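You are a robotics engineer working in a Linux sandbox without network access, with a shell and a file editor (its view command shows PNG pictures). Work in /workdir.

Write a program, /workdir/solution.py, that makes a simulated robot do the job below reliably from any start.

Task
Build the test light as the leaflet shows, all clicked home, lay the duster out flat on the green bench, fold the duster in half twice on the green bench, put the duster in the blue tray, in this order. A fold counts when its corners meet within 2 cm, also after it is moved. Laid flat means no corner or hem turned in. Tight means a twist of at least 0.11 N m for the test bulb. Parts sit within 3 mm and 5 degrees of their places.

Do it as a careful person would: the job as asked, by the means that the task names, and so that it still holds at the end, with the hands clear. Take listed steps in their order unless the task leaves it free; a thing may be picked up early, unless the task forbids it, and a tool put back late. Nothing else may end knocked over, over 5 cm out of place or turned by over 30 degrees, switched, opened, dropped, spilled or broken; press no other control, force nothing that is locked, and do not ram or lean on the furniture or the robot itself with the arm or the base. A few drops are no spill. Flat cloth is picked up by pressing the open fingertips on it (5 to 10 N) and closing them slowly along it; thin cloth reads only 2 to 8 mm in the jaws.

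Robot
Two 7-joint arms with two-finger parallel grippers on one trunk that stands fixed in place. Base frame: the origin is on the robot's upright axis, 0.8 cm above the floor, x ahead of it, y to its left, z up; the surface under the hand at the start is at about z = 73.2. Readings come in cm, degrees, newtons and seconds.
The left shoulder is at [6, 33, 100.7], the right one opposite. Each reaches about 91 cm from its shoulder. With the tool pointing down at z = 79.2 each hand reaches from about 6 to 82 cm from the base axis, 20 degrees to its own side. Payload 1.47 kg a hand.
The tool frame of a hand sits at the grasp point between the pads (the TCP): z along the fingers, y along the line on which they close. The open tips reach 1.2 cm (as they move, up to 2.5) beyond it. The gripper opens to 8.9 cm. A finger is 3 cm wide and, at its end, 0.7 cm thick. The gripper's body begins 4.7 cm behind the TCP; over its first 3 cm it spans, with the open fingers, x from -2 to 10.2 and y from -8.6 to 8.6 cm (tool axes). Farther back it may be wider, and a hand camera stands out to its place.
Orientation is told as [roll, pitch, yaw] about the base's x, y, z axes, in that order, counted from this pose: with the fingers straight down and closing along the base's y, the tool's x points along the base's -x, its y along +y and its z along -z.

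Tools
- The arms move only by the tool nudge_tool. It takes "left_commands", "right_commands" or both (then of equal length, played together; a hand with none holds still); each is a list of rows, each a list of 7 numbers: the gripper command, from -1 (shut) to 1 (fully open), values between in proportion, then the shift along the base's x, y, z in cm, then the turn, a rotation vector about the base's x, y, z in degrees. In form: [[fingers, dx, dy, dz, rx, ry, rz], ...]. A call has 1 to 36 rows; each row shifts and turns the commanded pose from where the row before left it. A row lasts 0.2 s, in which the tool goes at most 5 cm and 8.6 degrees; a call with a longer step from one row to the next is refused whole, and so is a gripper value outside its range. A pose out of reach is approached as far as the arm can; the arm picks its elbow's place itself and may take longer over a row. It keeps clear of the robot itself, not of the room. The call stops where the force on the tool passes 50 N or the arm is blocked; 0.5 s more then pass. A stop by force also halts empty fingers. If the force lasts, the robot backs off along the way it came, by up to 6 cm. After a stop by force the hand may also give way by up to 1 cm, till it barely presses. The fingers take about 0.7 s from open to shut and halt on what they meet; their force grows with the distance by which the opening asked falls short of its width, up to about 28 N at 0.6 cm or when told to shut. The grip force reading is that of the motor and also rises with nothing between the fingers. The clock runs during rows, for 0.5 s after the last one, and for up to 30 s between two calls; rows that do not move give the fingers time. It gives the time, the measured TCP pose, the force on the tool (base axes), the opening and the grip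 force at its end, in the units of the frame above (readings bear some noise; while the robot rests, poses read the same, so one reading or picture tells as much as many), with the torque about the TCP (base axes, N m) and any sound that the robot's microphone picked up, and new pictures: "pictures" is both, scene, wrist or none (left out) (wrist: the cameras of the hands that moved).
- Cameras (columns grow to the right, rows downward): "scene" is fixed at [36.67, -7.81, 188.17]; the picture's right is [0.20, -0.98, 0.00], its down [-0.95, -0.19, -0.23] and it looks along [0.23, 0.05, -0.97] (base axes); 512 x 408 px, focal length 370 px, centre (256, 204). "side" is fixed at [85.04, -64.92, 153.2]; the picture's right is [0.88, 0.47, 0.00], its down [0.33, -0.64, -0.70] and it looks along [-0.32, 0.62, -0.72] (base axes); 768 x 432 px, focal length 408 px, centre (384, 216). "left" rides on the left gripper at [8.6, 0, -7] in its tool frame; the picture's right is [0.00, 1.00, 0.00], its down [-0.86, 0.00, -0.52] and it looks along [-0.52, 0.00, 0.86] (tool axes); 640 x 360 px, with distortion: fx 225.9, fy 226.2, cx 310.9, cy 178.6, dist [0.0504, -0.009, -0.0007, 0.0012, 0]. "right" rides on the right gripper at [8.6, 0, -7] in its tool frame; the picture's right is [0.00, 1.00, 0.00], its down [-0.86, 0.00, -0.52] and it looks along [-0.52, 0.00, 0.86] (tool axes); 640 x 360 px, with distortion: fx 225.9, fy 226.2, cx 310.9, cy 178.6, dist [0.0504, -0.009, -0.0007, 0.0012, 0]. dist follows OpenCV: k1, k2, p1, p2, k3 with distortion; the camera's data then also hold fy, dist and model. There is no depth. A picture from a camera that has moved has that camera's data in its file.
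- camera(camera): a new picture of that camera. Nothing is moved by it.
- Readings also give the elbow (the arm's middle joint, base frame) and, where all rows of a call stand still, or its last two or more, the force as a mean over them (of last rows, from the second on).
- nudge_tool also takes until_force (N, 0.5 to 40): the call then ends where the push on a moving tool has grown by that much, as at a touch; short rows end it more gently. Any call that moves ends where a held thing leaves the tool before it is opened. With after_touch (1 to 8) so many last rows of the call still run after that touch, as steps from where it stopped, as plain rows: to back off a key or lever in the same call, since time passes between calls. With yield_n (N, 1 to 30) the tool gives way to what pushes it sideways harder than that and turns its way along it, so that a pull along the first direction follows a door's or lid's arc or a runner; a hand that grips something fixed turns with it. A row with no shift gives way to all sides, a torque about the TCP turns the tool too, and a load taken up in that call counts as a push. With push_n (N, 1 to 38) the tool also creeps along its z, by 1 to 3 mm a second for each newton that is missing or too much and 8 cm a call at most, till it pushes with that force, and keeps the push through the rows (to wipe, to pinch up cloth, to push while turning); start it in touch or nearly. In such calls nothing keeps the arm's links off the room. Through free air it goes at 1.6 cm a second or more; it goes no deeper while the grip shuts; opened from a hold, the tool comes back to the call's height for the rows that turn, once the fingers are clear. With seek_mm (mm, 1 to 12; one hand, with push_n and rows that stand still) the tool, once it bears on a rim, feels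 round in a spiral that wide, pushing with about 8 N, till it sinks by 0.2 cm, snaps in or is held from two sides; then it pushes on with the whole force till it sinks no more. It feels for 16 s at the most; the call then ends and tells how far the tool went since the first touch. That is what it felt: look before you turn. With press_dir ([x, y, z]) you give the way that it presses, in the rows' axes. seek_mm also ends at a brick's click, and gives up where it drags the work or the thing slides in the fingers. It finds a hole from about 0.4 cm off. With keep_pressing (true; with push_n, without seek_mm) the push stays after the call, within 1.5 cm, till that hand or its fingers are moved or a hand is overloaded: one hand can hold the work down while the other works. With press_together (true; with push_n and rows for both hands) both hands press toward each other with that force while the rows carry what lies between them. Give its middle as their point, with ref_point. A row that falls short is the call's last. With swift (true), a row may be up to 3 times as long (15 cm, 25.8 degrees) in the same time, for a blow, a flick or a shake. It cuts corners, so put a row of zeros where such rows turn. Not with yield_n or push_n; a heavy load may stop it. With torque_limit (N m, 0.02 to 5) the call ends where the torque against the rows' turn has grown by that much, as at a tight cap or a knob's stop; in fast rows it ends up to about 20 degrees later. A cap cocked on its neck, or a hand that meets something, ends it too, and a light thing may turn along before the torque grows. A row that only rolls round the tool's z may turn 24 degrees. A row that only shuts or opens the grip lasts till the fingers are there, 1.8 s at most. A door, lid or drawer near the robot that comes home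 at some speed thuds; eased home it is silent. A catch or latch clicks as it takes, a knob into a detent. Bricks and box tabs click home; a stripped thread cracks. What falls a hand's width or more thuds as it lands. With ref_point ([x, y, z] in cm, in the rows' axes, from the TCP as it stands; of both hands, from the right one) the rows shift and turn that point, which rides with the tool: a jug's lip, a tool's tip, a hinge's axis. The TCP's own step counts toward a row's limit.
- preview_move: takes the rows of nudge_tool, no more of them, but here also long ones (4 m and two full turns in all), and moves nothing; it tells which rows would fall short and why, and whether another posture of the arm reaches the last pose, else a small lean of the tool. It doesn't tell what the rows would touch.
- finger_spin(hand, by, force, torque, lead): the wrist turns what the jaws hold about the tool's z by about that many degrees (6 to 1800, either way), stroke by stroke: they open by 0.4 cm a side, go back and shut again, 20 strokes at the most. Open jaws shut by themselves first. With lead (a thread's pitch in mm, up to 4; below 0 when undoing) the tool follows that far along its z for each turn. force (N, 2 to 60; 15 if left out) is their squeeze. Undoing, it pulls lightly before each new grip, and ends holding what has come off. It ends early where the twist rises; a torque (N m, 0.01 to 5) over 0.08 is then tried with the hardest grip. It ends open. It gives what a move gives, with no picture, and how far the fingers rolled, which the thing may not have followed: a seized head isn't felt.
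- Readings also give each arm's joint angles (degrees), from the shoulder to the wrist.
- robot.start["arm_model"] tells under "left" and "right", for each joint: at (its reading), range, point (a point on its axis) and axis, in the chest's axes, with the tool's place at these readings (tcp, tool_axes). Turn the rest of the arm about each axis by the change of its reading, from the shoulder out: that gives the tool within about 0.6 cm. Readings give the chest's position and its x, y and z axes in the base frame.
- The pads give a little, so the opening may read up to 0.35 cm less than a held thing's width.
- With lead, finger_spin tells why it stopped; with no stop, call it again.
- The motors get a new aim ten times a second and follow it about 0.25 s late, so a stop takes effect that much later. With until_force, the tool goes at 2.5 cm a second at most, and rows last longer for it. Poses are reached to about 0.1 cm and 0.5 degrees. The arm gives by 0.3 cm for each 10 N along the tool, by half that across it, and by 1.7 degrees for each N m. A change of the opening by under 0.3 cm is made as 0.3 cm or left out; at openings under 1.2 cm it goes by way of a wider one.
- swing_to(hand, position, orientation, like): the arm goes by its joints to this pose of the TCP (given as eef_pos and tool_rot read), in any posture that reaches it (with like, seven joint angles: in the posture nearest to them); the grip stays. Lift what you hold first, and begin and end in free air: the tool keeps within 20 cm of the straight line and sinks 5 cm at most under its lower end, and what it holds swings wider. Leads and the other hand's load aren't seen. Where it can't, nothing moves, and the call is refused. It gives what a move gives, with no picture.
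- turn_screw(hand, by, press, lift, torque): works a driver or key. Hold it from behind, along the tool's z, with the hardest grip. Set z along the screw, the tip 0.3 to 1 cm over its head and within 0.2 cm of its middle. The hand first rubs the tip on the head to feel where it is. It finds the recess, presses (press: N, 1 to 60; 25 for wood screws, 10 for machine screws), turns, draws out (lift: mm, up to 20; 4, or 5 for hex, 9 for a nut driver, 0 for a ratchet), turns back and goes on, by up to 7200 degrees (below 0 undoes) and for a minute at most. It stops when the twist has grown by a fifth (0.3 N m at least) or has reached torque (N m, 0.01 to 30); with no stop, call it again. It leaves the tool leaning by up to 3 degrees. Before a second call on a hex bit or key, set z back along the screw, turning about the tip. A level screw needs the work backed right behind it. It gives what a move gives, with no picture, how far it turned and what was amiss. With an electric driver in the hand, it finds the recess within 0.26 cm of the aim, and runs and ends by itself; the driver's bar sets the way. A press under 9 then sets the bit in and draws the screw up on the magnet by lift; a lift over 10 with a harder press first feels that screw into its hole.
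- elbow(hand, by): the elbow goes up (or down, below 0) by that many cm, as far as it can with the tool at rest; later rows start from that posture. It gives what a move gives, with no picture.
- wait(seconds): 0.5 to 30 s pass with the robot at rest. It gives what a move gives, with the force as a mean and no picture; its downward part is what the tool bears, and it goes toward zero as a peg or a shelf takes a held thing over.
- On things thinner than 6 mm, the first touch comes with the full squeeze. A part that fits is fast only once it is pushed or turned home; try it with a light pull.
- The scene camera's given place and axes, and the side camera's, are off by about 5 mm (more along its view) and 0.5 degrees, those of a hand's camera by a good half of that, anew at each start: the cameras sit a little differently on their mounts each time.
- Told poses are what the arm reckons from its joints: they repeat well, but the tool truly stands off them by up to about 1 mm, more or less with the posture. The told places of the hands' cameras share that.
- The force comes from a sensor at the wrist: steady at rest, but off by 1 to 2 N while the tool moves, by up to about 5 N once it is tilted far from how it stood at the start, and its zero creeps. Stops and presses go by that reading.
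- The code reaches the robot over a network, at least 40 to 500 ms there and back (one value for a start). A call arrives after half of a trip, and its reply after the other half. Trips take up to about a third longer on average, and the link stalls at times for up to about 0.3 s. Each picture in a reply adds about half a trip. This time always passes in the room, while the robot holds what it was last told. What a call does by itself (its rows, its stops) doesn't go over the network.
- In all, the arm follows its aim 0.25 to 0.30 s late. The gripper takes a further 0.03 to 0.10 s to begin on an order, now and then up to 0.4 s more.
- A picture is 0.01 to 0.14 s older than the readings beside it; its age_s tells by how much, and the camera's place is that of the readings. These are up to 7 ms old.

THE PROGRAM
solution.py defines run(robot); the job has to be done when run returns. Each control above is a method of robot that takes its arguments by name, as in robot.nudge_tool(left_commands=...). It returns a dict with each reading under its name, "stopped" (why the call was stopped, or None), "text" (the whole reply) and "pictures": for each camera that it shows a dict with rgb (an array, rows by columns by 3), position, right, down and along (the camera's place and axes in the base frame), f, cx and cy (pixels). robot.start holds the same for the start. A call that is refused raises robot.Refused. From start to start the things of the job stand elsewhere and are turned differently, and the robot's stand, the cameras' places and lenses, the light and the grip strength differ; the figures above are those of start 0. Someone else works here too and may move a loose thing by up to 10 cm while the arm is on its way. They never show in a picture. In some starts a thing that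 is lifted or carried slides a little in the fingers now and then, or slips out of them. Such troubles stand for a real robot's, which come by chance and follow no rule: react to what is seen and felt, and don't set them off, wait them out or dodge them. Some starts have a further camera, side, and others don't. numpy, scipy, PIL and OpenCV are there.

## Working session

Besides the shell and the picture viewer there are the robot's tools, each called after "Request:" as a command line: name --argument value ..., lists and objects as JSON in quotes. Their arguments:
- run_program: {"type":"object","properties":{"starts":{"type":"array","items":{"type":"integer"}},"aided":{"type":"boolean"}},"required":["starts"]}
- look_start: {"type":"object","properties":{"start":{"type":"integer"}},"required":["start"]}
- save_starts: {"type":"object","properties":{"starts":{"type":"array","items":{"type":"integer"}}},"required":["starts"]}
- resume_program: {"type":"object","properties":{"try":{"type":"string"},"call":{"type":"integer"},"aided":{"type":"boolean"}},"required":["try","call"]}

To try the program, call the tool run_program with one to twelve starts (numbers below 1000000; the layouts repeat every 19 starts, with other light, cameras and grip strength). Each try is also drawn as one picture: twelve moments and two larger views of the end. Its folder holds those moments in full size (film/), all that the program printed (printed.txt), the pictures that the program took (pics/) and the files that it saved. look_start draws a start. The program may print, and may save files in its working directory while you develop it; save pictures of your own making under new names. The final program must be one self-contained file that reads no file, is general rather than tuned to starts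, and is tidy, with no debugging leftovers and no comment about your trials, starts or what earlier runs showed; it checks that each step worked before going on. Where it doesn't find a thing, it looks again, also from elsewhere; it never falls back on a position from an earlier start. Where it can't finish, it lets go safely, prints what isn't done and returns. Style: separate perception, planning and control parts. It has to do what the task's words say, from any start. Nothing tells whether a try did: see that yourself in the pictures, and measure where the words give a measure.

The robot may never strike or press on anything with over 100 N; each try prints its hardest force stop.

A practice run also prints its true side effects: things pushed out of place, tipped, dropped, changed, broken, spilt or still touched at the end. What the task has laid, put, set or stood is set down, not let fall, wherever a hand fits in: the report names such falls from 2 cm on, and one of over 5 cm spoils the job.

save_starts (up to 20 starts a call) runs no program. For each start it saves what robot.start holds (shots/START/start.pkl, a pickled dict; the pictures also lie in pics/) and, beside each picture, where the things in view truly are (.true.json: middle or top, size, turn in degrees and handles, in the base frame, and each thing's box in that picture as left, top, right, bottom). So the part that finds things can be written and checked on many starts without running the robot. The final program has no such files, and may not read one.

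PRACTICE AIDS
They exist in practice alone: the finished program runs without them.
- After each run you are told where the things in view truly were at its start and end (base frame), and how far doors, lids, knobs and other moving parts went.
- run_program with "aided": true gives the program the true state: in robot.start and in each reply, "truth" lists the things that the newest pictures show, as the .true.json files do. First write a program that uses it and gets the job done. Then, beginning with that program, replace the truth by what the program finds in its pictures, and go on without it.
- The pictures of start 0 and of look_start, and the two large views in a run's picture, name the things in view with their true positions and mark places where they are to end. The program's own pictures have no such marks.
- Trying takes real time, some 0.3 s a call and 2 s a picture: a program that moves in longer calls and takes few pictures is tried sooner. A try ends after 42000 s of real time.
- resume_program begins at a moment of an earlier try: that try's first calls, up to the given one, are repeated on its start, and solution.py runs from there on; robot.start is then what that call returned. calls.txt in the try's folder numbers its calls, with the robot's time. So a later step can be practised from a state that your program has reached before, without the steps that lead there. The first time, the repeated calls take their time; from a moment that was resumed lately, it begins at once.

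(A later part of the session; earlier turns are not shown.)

```bash
cd /workdir && wc -l src/*.py && cat src/55_fold.py
```

```text
   113 src/00_head.py
   175 src/10_models.py
   118 src/20_view.py
    65 src/24_board.py
    90 src/26_parts.py
    92 src/28_bench.py
    81 src/30_cloth.py
    62 src/40_arm.py
   156 src/45_space.py
   219 src/50_grasp.py
   236 src/55_fold.py
   259 src/60_hand.py
    96 src/70_cell.py
   257 src/75_build.py
   186 src/80_duster.py
    26 src/90_run.py
  2231 total
def cloth_poses(space, hand, tips, attitudes, opening, margin=0.5):
    """The easiest poses that bring the fingertips' lowest edge through the points, or None, and their cost.

    `attitudes` offers an azimuth, a lean and a cost for the whole way.
    Off the surface, the hand leans along its arm where that eases its reach.
    """
    best, lowest, easings = None, np.inf, np.array([0, 8, -8, 16, -16, 26, -26, 38, -38])
    leans = easings[:, None, None] * heading(hand.outward(tips)) * (tips[:, 2:] > 1)
    for azimuth, lean, cost in sorted(attitudes, key=lambda offer: offer[2]):
        if cost >= lowest:
            break
        rotations = np.array([[attitude(azimuth, lean + more) for more in row] for row in leans])
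        to_middle = UP * np.abs(rotations[..., 2, :1]) + at_height(lean / max(length(lean), 12), 0)
        poses, chosen = tips_at(tips + PAD_HALF_WIDTH * to_middle, rotations, opening), []
        costs = space.strain(hand, poses.reshape(-1, 4, 4)).reshape(poses.shape[:2]) / 2 + np.abs(easings)[:, None] / 24
        for station in range(len(tips)) if cost + costs.min(0).sum() < lowest else ():
            choice, effort = space.cheapest(poses[:, station, None], costs[:, station], opening, margin, 1.2, lowest - cost)
            if choice is None:
                break
            chosen, cost = chosen + [poses[choice, station]], cost + effort
        if len(chosen) == len(tips):
            best, lowest = np.array(chosen), cost
    return best, lowest


def plan_tug(space, hand, duster, way, goal):
    """Poses that press on the duster's corner that points that way, and drag it to the goal or as near as is clear."""
    liking = duster.points @ unit(way) + 10 * duster.sharpness
    for _ in range(6):
        index = np.argmax(liking)
        start = duster.points[index] + 1.4 * duster.inward[index]
        liking[length(duster.points - start) < 2.5] = -np.inf
        outward = heading(hand.outward(start))
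        attitudes = [(bearing(goal - start) + flip + angle, outward * lean, abs(angle) / 30 + abs(lean) / 8)
                     for flip in (0, 180) for angle in (0, 30, -30, 60, -60, 90) for lean in (0, 12, -12, 24, -24, 36)]
        for share in (1, 0.9, 0.8, 0.6):
            way_along = np.linspace(start, start + share * (goal - start), 6)
            tips = at_height(way_along[[0, *range(6), -1]], [7] + [PRESS_HEIGHT] * 6 + [7])
            poses, _ = cloth_poses(space, hand, tips, attitudes, TUG_OPENING, margin=0.8)
            if poses is not None:
                return poses[[0, 1, -2, -1]]
    raise Mishap("there is no room to drag it")


def plan_turn(space, hand, middle, way, angles):
    """Poses that press on the duster's middle and slide it along the way, and the angle that they turn it by on the first leg."""
    tips = at_height([middle, middle, *way, way[-1]], [7] + [PRESS_HEIGHT] * (len(way) + 1) + [7])
    offers = []
    for angle, azimuth in itertools.product(angles, range(0, 360, 20)):
        azimuths = azimuth + angle * (np.arange(len(tips)) > 1)
        if keeps_off_stops(hand, tips, azimuths):
            offers.append((tips_at(tips, np.array([attitude(one) for one in azimuths]), TURN_OPENING), angle))
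    choice, _ = space.best(hand, [poses for poses, _ in offers], [abs(angle) / 30 for _, angle in offers], TURN_OPENING, 0.5)
    if choice is None:
        raise Mishap("there is no room to turn it")
    return offers[choice]


def keeps_off_stops(hand, places, azimuths):
    """Whether the wrist can follow the azimuths through the places without unwinding."""
    return np.ptp(np.round((azimuths - hand.outward(places)) / 360)) == 0


def easiest(plans):
    return min(filter(None, plans), key=lambda plan: plan.cost, default=None)


@dataclass
class Scoop:
    """How a hand takes a hem that juts over the bench's front edge, `aside` of its middle, with the camera `facing` left or right.

    The lower finger dips below the edge, meets the hem and turns it up, so that the fingers take all layers by their faces.
    To spare its arm, the hand may dip a `shift` to the left and with a `roll`; it undoes both before it shuts with a `last_lean`.
    """

    hand: object
    aside: float
    facing: int
    shift: float
    roll: float
    lean: float
    last_lean: float

    OPENINGS, RELEASE = (8.8, 8.8, 8.8, 8.8, 2.6, 1.3, 0, 0), (0, 0, 0, 0, 1.3, 3.6, 3.6)

    @property
    def cost(self):
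        return abs(self.shift) / 2 + self.roll ** 2 / 100 + (20 - self.lean) / 5 + (10 - self.last_lean) / 8

    def poses(self, hem, along, stations, way_up=1, dipping=0):
        """The tool poses for stations: the lower fingertip's run from the hem along the duster, its height, lean and opening."""
        runs, heights, leans, openings = np.transpose(stations)[..., None]
        left, is_dipping = way_up * heading(bearing(along) + 90), np.arange(len(runs))[:, None] < dipping
        rotations = np.array([turn(at_height(-way_up * lean * left, 0)) @ attitude(bearing(self.facing * left), roll * left)
                              for lean, roll in zip(leans, self.roll * is_dipping)])
        across = rotations[:, :, 1] * np.sign(rotations[0, :2, 1] @ along)
        tips = hem + at_height(runs * along + (self.aside + self.shift * is_dipping) * left, 0) + heights * UP
        return tips_at(tips + across * openings / 2, rotations, openings)

    def taking(self, hem, along, onward=()):
        """The poses that take the hem and go on through the runs and heights."""
        dip = max(0.5 + PAD_HALF_WIDTH * abs(heading(self.roll)[1]) - FULL_OPENING * heading(self.lean)[1], -2)
        runs, heights = (-0.8, -0.8, OVERHANG - 0.3, OVERHANG - 0.3, 2.65, 2.9, 3.4, 3.5), (2, dip, dip, 1.3, 1.3, 1.3, 1.3, 1.4)
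        stations = zip(runs, heights, [self.lean] * 4 + [self.last_lean] * 4, self.OPENINGS)
        return self.poses(hem, along, [*stations, *((*station, min(self.last_lean, 0), 0) for station in onward)], dipping=4)

    def landing(self, hem, along, way_up, lean, approach):
        """The poses that come through the runs and heights, lay the hem down and slip out from under it."""
        runs, heights = (8.3, 4.3, 2.3, 2.1, 0.9, -1.2, -0.5), (8.8, 5, 2.5, 1, 1, 1, 7)
        stations = zip(runs, heights, [0.8 * lean] + [lean] * 5 + [0.7 * lean], self.RELEASE)
        return self.poses(hem, along, [*((*station, 0.6 * lean, 0) for station in approach), *stations], way_up)

    def pressing(self, hem, along):
        """The pose in which the fingertips are about to press on the duster beside its hem."""
        lean = min(self.last_lean, 0)
        return self.poses(hem, along, [(OVERHANG + 1.1, PRESS_HEIGHT - 2.2 * heading(lean)[1], lean, TUG_OPENING)])[0]


def keep_apart(scoops):
    """Whether two hands keep clear of each other while they take a hem."""
    lefts, rights = (scoop.taking((0, 0, 0), BACK)[3::4] for scoop in scoops)
    return all(Space(apply(left, GRIPPER_SKIN), np.inf).clearance([right], 0)[0] > 0.5 for left, right in zip(lefts, rights))


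@dataclass
class Carry:
    """How the hands take a hem, their way from there, and how they lay the duster down. Each station has a pose for each hand."""

    scoops: list
    taking: np.ndarray
    way: np.ndarray
    landing: np.ndarray
    start: np.ndarray
    hem: np.ndarray
    along: np.ndarray
    cost: float


class FoldPlanner:
    """Plans the carries that begin at the bench's front edge, where the arms' stands are in the way."""

    LEANS = np.array([30, 24, 18, 12, 6])

    def __init__(self, scene, hands):
        self.scene, self.hands, self.edge = scene, hands, scene.low[0] - OVERHANG
        self.spaces = {hand: scene.space(more=[apply(inverse(hand.frame), (STAND if other is hand else OTHER_ARM) + other.arm.shoulder)
                                               for other in hands]) for hand in hands}

    def room(self, middle, sides):
        """How far a duster with these sides lies from the nearest obstacle."""
        body = grid(middle - np.divide(sides, 2), middle + np.divide(sides, 2), 1)
        return self.spaces[self.hands[0]].tree.query(at_height(body, 0.5))[0].min()

    def scoops(self, hand, y, aside=0):
        """The easiest ways for the hand to take a hem whose middle is there: one for each facing and roll."""
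        shifts, rolls = np.unique(-np.sign(aside) * np.array([0, 3, 6])), (0, 10, -10, 17, -17, 24, -24)
        offers = [Scoop(hand, aside, *way) for way in itertools.product((1, -1), shifts, rolls, (20, 15), (10, 0, -12))]
        space, takings, found = self.spaces[hand], np.array([offer.taking((self.edge, y, 0), BACK) for offer in offers]), {}
        poses, which = np.unique(takings.reshape(-1, 4, 4), axis=0, return_inverse=True)
        costs = space.strain(hand, poses)[which.reshape(len(offers), -1)].max(1) + [offer.cost for offer in offers]
        for index in np.argsort(costs)[:np.isfinite(costs).sum()]:
            kind = offers[index].facing, offers[index].roll
            if kind not in found and space.clearance(takings[index], FULL_OPENING).min() > 0.3:
                found[kind] = offers[index]
                yield offers[index]

    def best(self, hand, options, costs, opening, lowest=np.inf):
        """The cheapest of the options that the hand can follow, and its cost."""
        costs = np.where([keeps_off_stops(hand, poses[:, :3, 3], bearing(poses[:, :3, 0])) for poses in options], costs, np.inf)
        choice, cost = self.spaces[hand].best(hand, options, costs, opening, 0.2, 0.6, lowest)
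        return (options[0], np.inf) if choice is None else (options[choice], cost)

    def carry(self, scoops, y, along, onward, approach, landings):
        """The easiest carry, or None. The runs and heights of `onward` and `approach` lead from the scoops to the landing.

        Each landing offers a place for the hem, the direction in which the duster lies from there, its way up and a cost.
        """
        start, best = np.array([self.edge, y, 0]), None
        rises = [scoop.taking(start, along, onward) for scoop in scoops]
        effort = sum(self.best(scoop.hand, [rise], scoop.cost, FULL_OPENING)[1] for scoop, rise in zip(scoops, rises))
        for hem, way, way_up, cost in sorted(landings, key=lambda landing: landing[3]):
            paths, cost, lowest = [], cost + effort + 1 - way_up * way @ along, best.cost if best else np.inf
            for scoop, rise in zip(scoops, rises):
                if cost < lowest:
                    falls = [scoop.landing(hem, way, way_up, lean, approach) for lean in self.LEANS]
                    options = [np.concatenate([scoop.hand.way(rise[-1], fall[0], 9, 48)[11:-1:12], fall]) for fall in falls]
                    fall, cost = self.best(scoop.hand, options, cost + (30 - self.LEANS) ** 2 / 50, Scoop.RELEASE[-1], lowest)
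                    paths.append(np.concatenate([rise, fall[3:]]))
            if cost < lowest:
                legs = np.split(np.stack(paths, 1), [len(Scoop.OPENINGS), -len(Scoop.RELEASE)])
                best = Carry(scoops, *legs, start, hem[:2], way, cost)
        return best

    def first_fold(self, width):
        """Both hands let the duster hang from its near corners, lay its lower half down and bring their hem back over it."""
        limits = BOARD_SIZE[1] / 2 + width / 2 + 0.8, apply(self.scene.tray, TRAY)[:, 1].min() - width / 2 - 0.8
        hang, landings, carries = DUSTER_SIDE - GRIP_DEPTH, [], []
        approach = np.array([(0, 2.8), (0, 1.5), (4, -0.8), (8, -3.7), (15.5, -12.5)]) + (-HEM_RUN, hang)
        for way_up, depth, aside in itertools.product((1, -1), (10, 13, 16, 20, 24, 28), (0, -2, 2)):
            middle = np.array([self.scene.low[0] + depth, np.mean(limits) + aside])
            if self.room(middle, (width / 2 + 2, width)) > 0.5:
                landings.append((at_height(middle - way_up * BACK * width / 4, 0), way_up * BACK, way_up, depth / 8 + abs(aside)))
        for y in np.linspace(*limits, 3):
            aside = width / 2 - CORNER_INSET
            pairs = itertools.product(self.scoops(self.hands[0], y, aside), self.scoops(self.hands[1], y, -aside))
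            for pair in itertools.islice(filter(keep_apart, sorted(pairs, key=lambda pair: pair[0].cost + pair[1].cost)), 2):
                carries.append(self.carry(pair, y, BACK, [(7, 4), (12, 10)], approach, landings))
        return easiest(carries)

    def second_fold(self, ends):
        """One hand takes the strip's near end over to its far end. If that is far off, it draws the strip nearer as it rises."""
        back = unit(ends[0] - ends[1])
        scoops = [scoop for hand in self.hands for scoop in itertools.islice(self.scoops(hand, ends[0, 1]), 2)]
        return easiest(self.carry([scoop], ends[0, 1], -back, [(5.4 - pull / 2, 5), (8.5 - pull, 10), (13.7 - pull, 10.5)], [],
                                  [(at_height(ends[1] + max(pull - 2.3, 0) * back, 0), back, -1, pull ** 2 / 30)])
                       for scoop in scoops for pull in (0, 6, 10, 14))

    def stow(self, ends):
        """The hand beside the tray lays the folded duster in it with its crease first. Turning it over would shift its layers."""
        hand, tray, size = self.hands[0], self.scene.tray, DUSTER_SIDE / 2
        landings = [(at_height(tray[:2, 3] - (size / 2 - 1.3) * way, TRAY_FLOOR), way, way_up, 8 * (1 - way_up))
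                    for way in heading(bearing(tray[:3, 0]) + np.arange(0, 360, 90)) for way_up in (1, -1)]
        return easiest(self.carry([scoop], ends[0, 1], unit(ends[1] - ends[0]), [(5.4, 5), (9, 10), (size, 17)], [(size, 17), (size, 13)],
                                  landings) for scoop in itertools.islice(self.scoops(hand, ends[0, 1]), 2))

    def scooping_place(self, plan, size):
        """Where at the front edge the plan is easiest to carry out, for a duster of that length, even if it lies a little aside."""
        ys, costs = np.arange(0, self.scene.tray[1, 3], 2), []
        places = np.stack([np.full_like(ys, self.edge + size / 2), ys], 1)
        for place in places:
            is_free = self.room(place, (size, DUSTER_SIDE / 2)) > 0.7
            carry = is_free and plan(place + np.outer((-size / 2, size / 2), BACK))
            costs.append(carry.cost if carry else 50 if is_free else 100)
        return places[1 + np.argmin(np.convolve(costs + np.abs(ys - ys.mean()) / 8, (1, 3, 1), "valid"))]
```

```bash
cd /workdir && cat src/80_duster.py
```

```text
class Folder:
    """Lays the duster out flat, folds it twice and puts it in the tray. It looks at the duster before each step."""

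    TUGS = np.array([(1, 1), (-1, -1), (1, -1), (-1, 1)])

    def __init__(self, cell):
        self.cell, self.scene, self.hand = cell, cell.scene, cell.use(cell.left)
        self.folds, self.tugs = [], 0
        self.survey()
        self.place = self.last_seen = np.array([self.scene.low[0] + 21, (self.scene.tray[1, 3] - 1) / 2])

    def survey(self):
        """Looks over the bench between the board and the wall."""
        views, wall = [], self.scene.high[1]
        for x, y in ((0, 8), (14, 27), (-10, 30), (-3, wall - 15), (8, wall - 20), (-12, wall - 20)):
            try:
                views.append(self.cell.look(self.hand, slab(24, 24, 0, 1) + (x, y, 0), 34))
                if len(views) > 3:
                    return self.scene.update_duster_side(views)
            except Mishap as mishap:
                print(f"Looking for the tray: {mishap}.")
        raise Failure("the blue tray is nowhere to be seen")

    def find_tray(self):
        """Looks for the tray where it was, and else all over."""
        try:
            self.scene.update_tray([self.cell.look(self.hand, apply(self.scene.tray, TRAY * 1.15), 32)])
        except Mishap:
            self.survey()

    def finish(self):
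        for _ in self.cell.rounds(45):
            try:
                duster = self.look()
                if not is_folded(duster, self.folds):
                    self.folds = []
                    self.spread(duster)
                elif not self.folds:
                    self.fold_first(duster)
                elif len(self.folds) == 1:
                    self.fold_second(duster)
                else:
                    self.find_tray()
                    if self.is_in_tray(duster.points):
                        return
                    self.stow(duster)
            except Mishap as mishap:
                print(f"The duster: {mishap}; looking again.")
                for hand in self.cell.hands:
                    hand.let_go()
        raise Failure("the duster won't take its shape")

    def is_in_tray(self, places):
        return np.abs(apply(inverse(self.scene.tray), at_height(places, 0))).max() < TRAY_SIDE / 2

    def level(self):
        """The height of the duster's outline."""
        return 0.15 + 0.2 * len(self.folds) + TRAY_FLOOR * self.is_in_tray(self.last_seen)

    def look(self):
        """The duster's whole outline, from above the place where it should be or else from wherever it is found."""
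        hand, side = self.cell.use(self.hand), (34, 30, 19)[len(self.folds)]
        elsewhere = iter([self.place, self.scene.tray[:2, 3], (10, 10), (-10, 10), (15, 40)])
        area, views = slab(side, side, 0, 0) + at_height(self.last_seen, 0), []
        for _ in range(9):
            views.append(self.cell.look(hand, area, 5 + side))
            duster = Outline.find(views, "yellow", self.level(), (self.scene.low[0] - 4, -10), (30, self.scene.high[1]))
            if not duster:
                area = slab(side, side, 0, 0) + at_height(next(elsewhere, self.place), 0)
            elif len(duster.hidden):
                area = at_height(duster.hidden[::8, None] + 2 * self.TUGS, 0).reshape(-1, 3)
            else:
                self.last_seen = duster.middle
                return duster
        raise Failure("the duster is nowhere to be seen")

    def check_unmoved(self, hand, duster):
        hand.rest()
        if not duster.is_seen_in(hand.view(), "yellow", self.level()):
            raise Mishap("it has moved")

    def spread(self, duster):
        """Drags the next corner out; what trails behind it is drawn flat."""
        way = self.TUGS[self.tugs % 4]
        self.tugs += 1
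        self.tug(duster, way, self.place + way * (16.5, 13.5))

    def tug(self, duster, way, goal):
        space = self.scene.space()
        self.drag(space, plan_tug(space, self.hand, duster, way, np.maximum(goal, self.scene.low + 1.7)), TUG_OPENING)
        self.last_seen = self.place

    def drag(self, space, poses, opening):
        """Comes down from the first pose, slides through the next ones under a light push, and goes up to the last."""
        self.hand.travel(space, poses[0], opening)
        Team(self.hand).slide(poses[1:-1, None])
        self.hand.move(raised(self.hand.pose, 2), poses[-1], step=3)

    def fold_first(self, duster):
        """Both hands drag the flat duster to the front edge and lift it. They swing it along briskly, so that its lower end trails."""
        near = duster.corners()[0]
        carry = FoldPlanner(self.scene, self.cell.hands).first_fold(length(near[0] - near[1]))
        if not carry:
            raise Failure("the hands can't reach the duster's corners")
        team, self.cell.parked = Team(*self.cell.hands), []
        presses = [scoop.pressing(at_height(near.mean(0), 0), heading(bearing(near[0] - near[1]) - 90)) for scoop in carry.scoops]
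        for hand, pose in zip(team.hands, presses):
            hand.travel(self.scene.space(), raised(pose, 4), TUG_OPENING)
        self.check_unmoved(self.hand, duster)
        team.slide([presses, [scoop.pressing(carry.start, BACK) for scoop in carry.scoops]])
        team.move(raised(team.poses, 2.5))
        team.move(carry.taking[0], opening=FULL_OPENING)
        self.take_hem(team, carry)
        team.move(*carry.way[:-3], step=2.5)
        team.move(*carry.way[-3:-1], step=4.99)
        team.move(carry.way[-1], step=1.8)
        offsets = self.find_hem(team, carry, DUSTER_SIDE)
        skew = (offsets[0] - offsets[1]) @ carry.along / DUSTER_SIDE
        self.fold_over(team, carry, [offsets.mean(0) + scoop.aside * skew * carry.along for scoop in carry.scoops])

    def fold_second(self, duster):
        planner, lengthwise = FoldPlanner(self.scene, self.cell.hands), duster.axes(self.folds[0])[1]
        carry = self.prepare(duster, planner, planner.second_fold, [lengthwise, -lengthwise])
        if carry:
            team = self.pick_up(duster, carry)
            self.fold_over(team, carry, self.find_hem(team, carry, DUSTER_SIDE / 2).mean(0))

    def stow(self, duster):
        planner = FoldPlanner(self.scene, self.cell.hands)
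        carry = self.prepare(duster, planner, planner.stow, [duster.axes(fold)[0] for fold in self.folds])
        if carry:
            team = self.pick_up(duster, carry)
            self.last_seen = self.scene.tray[:2, 3]
            team.glide(carry.landing, Scoop.RELEASE, 1.4)

    def prepare(self, duster, planner, plan, ways):
        """The planned carry, if a hem juts over the front edge and one of the ways points to the back.

        Else the duster is turned where there is room for that, and slid to the edge.
        """
        angles, ends = -bearing(ways), duster.ends()
        is_ready = np.abs(angles).min() < 5 and abs(planner.edge + 0.2 - ends[0, 0]) < 0.45
        carry = is_ready and plan(ends)
        if not carry:
            space, place = self.scene.space(), planner.scooping_place(plan, length(np.subtract(*duster.ends(ways[0]))))
            way = [place] if np.abs(angles).min() < 10 else [(place[0] + 4, self.place[1]), place + (3, 0), place]
            poses, angle = plan_turn(space, self.hand, duster.middle, way, angles)
            self.drag(space, poses, TURN_OPENING)
            self.folds, self.last_seen = [heading(bearing(fold) + angle) for fold in self.folds], place
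        return carry

    def pick_up(self, duster, carry):
        hand = self.cell.use(carry.scoops[0].hand)
        hand.travel(self.scene.space(), carry.taking[0, 0], FULL_OPENING)
        self.check_unmoved(hand, duster)
        self.take_hem(Team(hand), carry)
        Team(hand).move(*carry.way, step=1.8)
        return Team(hand)

    @staticmethod
    def take_hem(team, carry):
        team.move(carry.taking[1], step=2)
        team.glide(carry.taking[2:], Scoop.OPENINGS[2:], 0.8)
        if min(hand.opening for hand in team.hands) < 0.1:
            raise Mishap("its hem wasn't caught")

    @staticmethod
    def find_hem(team, carry, width):
        """How far the left and the right corner of the hem that is on the bench lie from their planned places."""
        team.hands[0].rest()
        views, offsets = [hand.view() for hand in team.hands], []
        for view, side in zip((views[0], views[-1]), heading(bearing(carry.along) + (90, -90)) * np.sign(carry.along[0])):
            place = carry.hem + side * width / 2
            outline = Outline.find([view], "yellow", 0.15, place - 14, place + 14)
            corner = outline and outline.corner_near(place, side - carry.along)
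            if corner is None:
                raise Mishap("it doesn't lie as it should")
            offsets.append(corner - place)
        return np.array(offsets)

    def fold_over(self, team, carry, offsets):
        self.folds.append(carry.along)
        self.last_seen = carry.hem + carry.along * DUSTER_SIDE / 4
        team.glide(pose_of(at_height(offsets, 0)) @ carry.landing, Scoop.RELEASE, 1.4)
```

```bash
cd /workdir && cat src/60_hand.py src/70_cell.py src/90_run.py
```

```text
# ======================================================================================
# Control
# ======================================================================================


class Link:
    """The connection to the robot; it keeps the newest readings and the sounds of catches."""

    def __init__(self, robot):
        self.robot, self.reading, self.sounds = robot, robot.start, []

    def call(self, name, **arguments):
        try:
            reply = getattr(self.robot, name)(**arguments)
        except self.robot.Refused as refusal:
            raise Refusal(f"{name} was refused: {refusal}") from None
        if "left_eef_pos" in reply:
            self.reading = reply
        heard = " ".join(line for line in reply["text"].splitlines() if line.startswith("heard"))
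        self.sounds += re.findall("snap|pop", heard.replace("click", "snap"))
        return reply


class Team:
    """One hand, or both in step. Stations and rows are lists with an entry for each hand."""

    def __init__(self, *hands):
        self.hands, self.link = hands, hands[0].link

    @property
    def poses(self):
        return np.array([hand.pose for hand in self.hands])

    def play(self, rows, push=0, **options):
        """Plays the rows, pressing down with that push, and tells why they were stopped, if they were."""
        if push:
            options.update(push_n=push, press_dir=[0, 0, -1])
        for first in range(0, len(rows), 36):
            commands = {f"{hand.side}_commands": list(own) for hand, own in zip(self.hands, zip(*rows[first:first + 36]))}
            stop = self.link.call("nudge_tool", **commands, **options)["stopped"]
            for hand in self.hands if stop or push else ():
                hand.commanded = None
            if stop:
                return stop
        return ""

    def leg(self, start, end, step, least=1):
        """The stations on the way from one to the next."""
        count = max(len(hand.way(*ends, step, least)) for hand, *ends in zip(self.hands, start, end))
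        return list(zip(*(hand.way(*ends, step, count) for hand, *ends in zip(self.hands, start, end))))

    def follow(self, path, openings, **options):
        """Plays a row, with its opening, from each station of the path to the next."""
        for hand, end in zip(self.hands, path[-1]):
            hand.commanded = hand.frame @ end
        return self.play([[hand.row(*ends, opening) for hand, *ends in zip(self.hands, start, end)]
                          for start, end, opening in zip(path, path[1:], openings)], **options)

    def move(self, *stations, opening=None, step=4.5, **options):
        """Sets the opening, then moves straight through the stations. An unasked stop is a mishap.

        The move goes on if a held thing seems to be lost, since that is also felt when the fingertips leave a surface.
        """
        for _ in range(4):
            path = [[hand.aim for hand in self.hands]] * (1 + any(opening not in (None, hand.asked) for hand in self.hands))
            for station in stations:
                path += self.leg(path[-1], station, step)
            stop = self.follow(path, [opening] * len(path), **options)
            if "left the tool" not in stop:
                break
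            misses = length((path - self.poses)[..., :3, 3]).sum(1)
            stations = path[np.argmin(misses[:-1]) + 1:]
        if stop and not ("until_force" in options and "asked" in stop):
            raise Mishap(stop)
        return stop

    def glide(self, stations, openings, step):
        """Moves straight through the stations, while the fingers pass smoothly through an opening for each."""
        path, widths = [[hand.aim for hand in self.hands]], [self.hands[0].asked]
        for station, opening in zip(stations, openings):
            leg = self.leg(path[-1], station, step, max(abs(opening - widths[-1]) / 1.3, 1))
            path, widths = path + leg, widths + list(np.linspace(widths[-1], opening, len(leg) + 1)[1:])
        stop = self.follow(path, widths[1:])
        if stop or length((self.poses - path[-1])[:, :3, 3]).max() > 1:
            raise Mishap(stop or "the arm falls short")

    def slide(self, stations):
        """Comes down to the first station, and slides through the others under a light push."""
        self.move(stations[0], step=2.5)
        path = [stations[0]] * 4 + [poses for start, end in zip(stations, stations[1:]) for poses in self.leg(start, end, 2)]
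        self.follow(path, [None] * len(path), push=4)

    def fingers(self, *openings, **options):
        """Drives the fingers through the openings, a row each."""
        return self.play([[hand.row(np.eye(4), np.eye(4), opening) for hand in self.hands] for opening in openings], **options)


class Hand:
    """Moves one hand and takes pictures with its camera, all in the work frame."""

    def __init__(self, link, side):
        self.link, self.side = link, side
        self.arm = Arm(link.robot.start, side)
        self.frame = np.eye(4)
        self.asked = FULL_OPENING
        self.told_mount = inverse(self.pose) @ View.told_pose(link.robot.start["pictures"][side])
        self.mount = self.told_mount
        self.commanded, self.is_calibrated = None, False
        self.force_zero = self.torque_zero = np.zeros(3)

    def read(self, name):
        return np.array(self.link.reading[f"{self.side}_{name}"])

    @property
    def pose(self):
        rotation = Rotation.from_euler("xyz", self.read("tool_rot"), degrees=True).as_matrix() @ TOOL_DOWN
        return inverse(self.frame) @ pose_of(self.read("eef_pos"), rotation)

    @property
    def aim(self):
        """The pose that the next row starts from."""
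        if self.commanded is not None and length(self.commanded[:3, 3] - self.read("eef_pos")) < 0.25:
            return inverse(self.frame) @ self.commanded
        return self.pose

    @property
    def opening(self):
        return float(self.read("gripper_width"))

    @property
    def shoulder(self):
        return apply(inverse(self.frame), self.arm.shoulder)

    def outward(self, point):
        return bearing(np.asarray(point)[..., :2] - self.shoulder[:2])

    def way(self, start, end, step, least=1):
        """Poses from start to end, turning the wrist the way round that keeps it off its stops."""
        ends = []
        for pose in (start, end):
            (azimuth, lean), middle = azimuth_and_lean(pose), self.outward(pose[:3, 3])
            ends.append(np.r_[pose[:3, 3], middle + wrap(azimuth - middle), lean])
        change = ends[1] - ends[0]
        count = int(np.ceil(max(least, length(change[:3]) / step, (abs(change[3]) + length(change[4:])) / 8.4)))
        return [pose_of(s[:3], attitude(s[3], s[4:])) for s in np.linspace(*ends, count + 1)[1:]]

    def row(self, start, end, opening=None):
        """One row of a move, in the robot's axes."""
        if opening is not None:
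            self.asked = opening
        shift = self.frame[:3, :3] @ (end[:3, 3] - start[:3, 3])
        twist = self.frame[:3, :3] @ turn_vector(end[:3, :3] @ start[:3, :3].T)
        return [float(v) for v in (np.clip(2 * self.asked / FULL_OPENING - 1, -1, 1), *shift, *twist)]

    def move(self, *stations, **options):
        return Team(self).move(*([station] for station in stations), **options)

    def fingers(self, *openings, **options):
        return Team(self).fingers(*openings, **options)

    def nudge(self, shift=(0, 0, 0), twist=(0, 0, 0), count=1, **options):
        """Shifts and turns the commanded pose by so much in all, in `count` rows."""
        step = pose_of(np.divide(shift, count), turn(np.divide(twist, count)))
        if self.commanded is not None:
            before = inverse(self.frame) @ self.commanded
            self.commanded = self.frame @ pose_of(before[:3, 3] + shift, turn(twist) @ before[:3, :3])
        return Team(self).play([[self.row(np.eye(4), step)]] * count, **options)

    def swing(self, pose, posture):
        """Goes to the pose by the joints."""
        target, self.commanded = self.frame @ pose, None
        angles = Rotation.from_matrix(target[:3, :3] @ TOOL_DOWN).as_euler("xyz", degrees=True)
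        reply = self.link.call("swing_to", hand=self.side, position=target[:3, 3].tolist(),
                               orientation=angles.tolist(), like=posture.tolist())
        if reply["stopped"]:
            raise Mishap(reply["stopped"])
        self.commanded = target

    def travel(self, space, goal, opening=None, load=None):
        """Goes to the goal by a way that is clear of the obstacles, and arrives with that opening."""
        try:
            self.follow(space, space.route(self, goal, opening or self.opening, load, direct=True), load)
        except Refusal:
            self.follow(space, space.route(self, goal, opening or self.opening, load, direct=False), load)
        if not np.allclose(self.aim, goal) or opening not in (None, self.asked):
            self.move(goal, opening=opening, step=2.5)

    def follow(self, space, stops, load):
        """Goes up to the first stop and swings on to the others, or goes there straight if the swing is refused."""
        if not np.allclose(stops[0][0], self.aim):
            self.move(stops[0][0], step=3)
        for pose, posture in stops[1:]:
            try:
                self.swing(pose, posture)
            except Refusal:
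                straight = self.arm.follow(self.read("joint angles"), self.frame @ np.array(self.way(self.aim, pose, 2)))
                if not space.passable(self, straight, self.opening, 1.2, load):
                    raise
                self.move(pose)
                if length((self.pose - pose)[:3, 3]) > 1:
                    raise

    def rest(self):
        """Lets the arm settle in free air, and takes the force felt there as zero."""
        self.link.call("wait", seconds=0.5)
        self.force_zero, self.torque_zero = self.read("wrist_force"), self.read("ft_torque")

    @property
    def force(self):
        return (self.read("wrist_force") - self.force_zero) @ self.frame[:3, :3]

    @property
    def twist(self):
        """The torque that resists a clockwise turn."""
        return (self.read("ft_torque") - self.torque_zero)[2]

    def touch(self, pose, beyond, doubt=np.inf, force=3.0, step=0.2):
        """Goes down slowly to the pose and a little beyond, and tells how far above the pose something was touched.

        The force reading wavers in motion, so a touch more than `doubt` above the pose counts only if it repeats.
        """
        before = np.inf
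        while True:
            self.move(raised(pose, -beyond), step=step, until_force=force)
            height = self.pose[2, 3] - pose[2, 3]
            if height < doubt or height > before - 0.1:
                return height
            before = height

    def bear(self, force, until=lambda: False):
        """Pushes straight down with that force, in steps that allow for the arm's give."""
        for _ in range(12):
            felt = self.force
            if until() or abs(force - felt[2]) < 2 and length(felt[:2]) < 2.5:
                return
            arm = self.pose[:3, 3] - self.shoulder
            give = (length(arm[:2]) * UP - arm[2] * unit(arm * [1, 1, 0])) * length(arm[:2]) / ARM_STIFFNESS
            change = np.clip(force - felt[2], -18, 9 if felt[2] < 16 else 4)
            self.nudge(at_height(felt / 30, 0) - give * change, count=3)

    def let_go(self):
        """Sets down whatever the hand may hold, opens it a little and lifts it clear."""
        if self.asked == 0 and self.opening > 0.12:
            self.rest()
            self.touch(raised(self.pose, -self.pose[2, 3]), 0, doubt=0, step=0.5)
            self.fingers(*[self.opening + 1.3] * 2)
        if self.pose[2, 3] < 13:
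            self.move(raised(self.pose, 3), step=1)

    def camera_model(self):
        """The hand's camera in the tool frame, with the fingers open."""
        return View(self.link.robot.start["pictures"][self.side], self.mount, np.eye(4), FULL_OPENING)

    def view(self):
        picture = self.link.call("camera", camera=self.side)["pictures"][self.side]
        tool = inverse(self.frame) @ View.told_pose(picture) @ inverse(self.told_mount)
        return View(picture, tool @ self.mount, tool, self.opening)


class Workcell:
    """Both hands at the bench, with what they have seen of it. One hand works while the other is parked."""

    def __init__(self, link):
        self.link = link
        self.left, self.right = self.hands = Hand(link, "left"), Hand(link, "right")
        self.scene, self.parked = None, []

    def other(self, hand):
        return self.right if hand is self.left else self.left

    def rounds(self, count):
        """Counts the rounds of a step, as long as there is time for the job."""
        for number in range(count):
            if self.link.reading["clock"] > TIME_LIMIT:
                raise Failure("the job takes too long")
            yield number

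    def find_bench(self):
        """Finds the board roughly, which sets the work frame, and parks both hands."""
        for shift in ((0, 0, 0), (-6, 0, 4), (14, 0, 0)):
            for hand in self.hands if any(shift) else ():
                hand.move(shifted(hand.aim, shift))
            picture = self.link.call("camera", camera="scene")["pictures"]["scene"]
            views = [hand.view() for hand in self.hands] + [View(picture, View.told_pose(picture))]
            frame, share = find_board(views, (15, -65), (100, 65), USUAL_BENCH_HEIGHT + np.arange(-3, 4), range(-45, 46, 3), 0.5)
            if share > 0.45:
                break
        else:
            raise Failure("the test light's board is nowhere to be seen")
        for hand, view in zip(self.hands, views):
            hand.frame, view.tool = frame, inverse(frame) @ view.tool
        for view in views:
            view.pose = inverse(frame) @ view.pose
        self.scene = Scene(views)
        for hand in (self.right, self.left):
            self.park(hand)

    def park(self, hand):
        if hand not in self.parked:
            space = self.scene.space()
            hand.travel(space, space.parking(hand))
            self.parked.append(hand)

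    def use(self, hand):
        """Gets the other hand out of the way and this one ready."""
        self.park(self.other(hand))
        self.parked = [self.other(hand)]
        for attempt in range(3):
            if not hand.is_calibrated:
                try:
                    self.calibrate(hand, attempt)
                except Mishap as mishap:
                    print(f"Finding the board with the {hand.side} hand: {mishap}")
        if not hand.is_calibrated:
            raise Failure("the board can't be measured")
        return hand

    def look(self, hand, points, distance, direction=UP, roll=None):
        """A view of the points through the hand's camera."""
        space = self.scene.space()
        hand.travel(space, space.viewpoint(hand, points, distance, direction, roll), FULL_OPENING)
        hand.rest()
        return hand.view()

    def calibrate(self, hand, attempt):
        """Measures the board's place for this hand, and its camera's mount, from two far and five near views."""
        top, outward = BOARD[1::2], hand.outward((0, 0)) + 50 * attempt
        views = [self.look(hand, top * [2, 1.5, 1], 29, roll=-40 + 30 * attempt)]
        board, share = find_board(views, (-22, -28), (22, 28), [0], range(-8, 9), 0.25)
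        if share < 0.35:
            raise Mishap("the board isn't where it seemed to be")
        hand.frame, views[0].tool = hand.frame @ board, inverse(board) @ views[0].tool
        for distance, roll, side, slant in ((28, 40, 180, 0.35), (17, 110, 90, 0.5), (17, 55, 180, 0.5), (17, 0, 0, 0),
                                            (17, -55, -90, 0.5), (17, -110, 180, 0.5)):
            views.append(self.look(hand, top, distance, at_height(heading(outward + side) * slant, 1), roll))
        board, hand.mount = calibrate(views, hand.told_mount)
        hand.frame, hand.is_calibrated = hand.frame @ board, True
        if not self.other(hand).is_calibrated:
            self.other(hand).frame = hand.frame

    def survey(self, hand, wide=False):
        """Looks the bench over for the loose parts and the clutter."""
        xs, ys = ((-13, 3, 18), (-26, -4, 18, 38)) if wide else ((-11, 12), (-9, 15))
        patches = [slab(20, 30, 0, 1) + (x, y, 0) for row, x in enumerate(xs) for y in ys[::1 - 2 * (row % 2)]]
        views = []
        for patch in patches:
            try:
                views.append(self.look(hand, patch, 27))
            except Mishap as mishap:
                print(f"Looking the bench over: {mishap}")
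        if not views:
            raise Mishap("the bench can't be looked over")
        self.scene.update(views, (-30, ys[0] - 17), (xs[-1] + 12, ys[-1] + 17))


def do_job(cell, to_do):
    """Works through the job and strikes each finished step off the list."""
    cell.find_bench()
    for hand in (cell.right, cell.left):
        cell.use(hand)
    builder = Builder(cell)
    for part in KIT:
        builder.fit(part)
        to_do.pop(0)
    Folder(cell).finish()
    to_do.pop(0)


def run(robot):
    cell = Workcell(Link(robot))
    to_do = [f"fit the {part.name}" for part in KIT] + ["lay the duster flat, fold it twice and put it in the tray"]
    try:
        do_job(cell, to_do)
    except (Failure, Mishap) as trouble:
        print(f"Stopped because {trouble}. Not done: {'; '.join(to_do)}.")
    for hand in cell.hands if cell.scene else ():
        try:
            hand.let_go()
            cell.park(hand)
        except Mishap as mishap:
            print(f"The {hand.side} hand isn't parked: {mishap}.")
```

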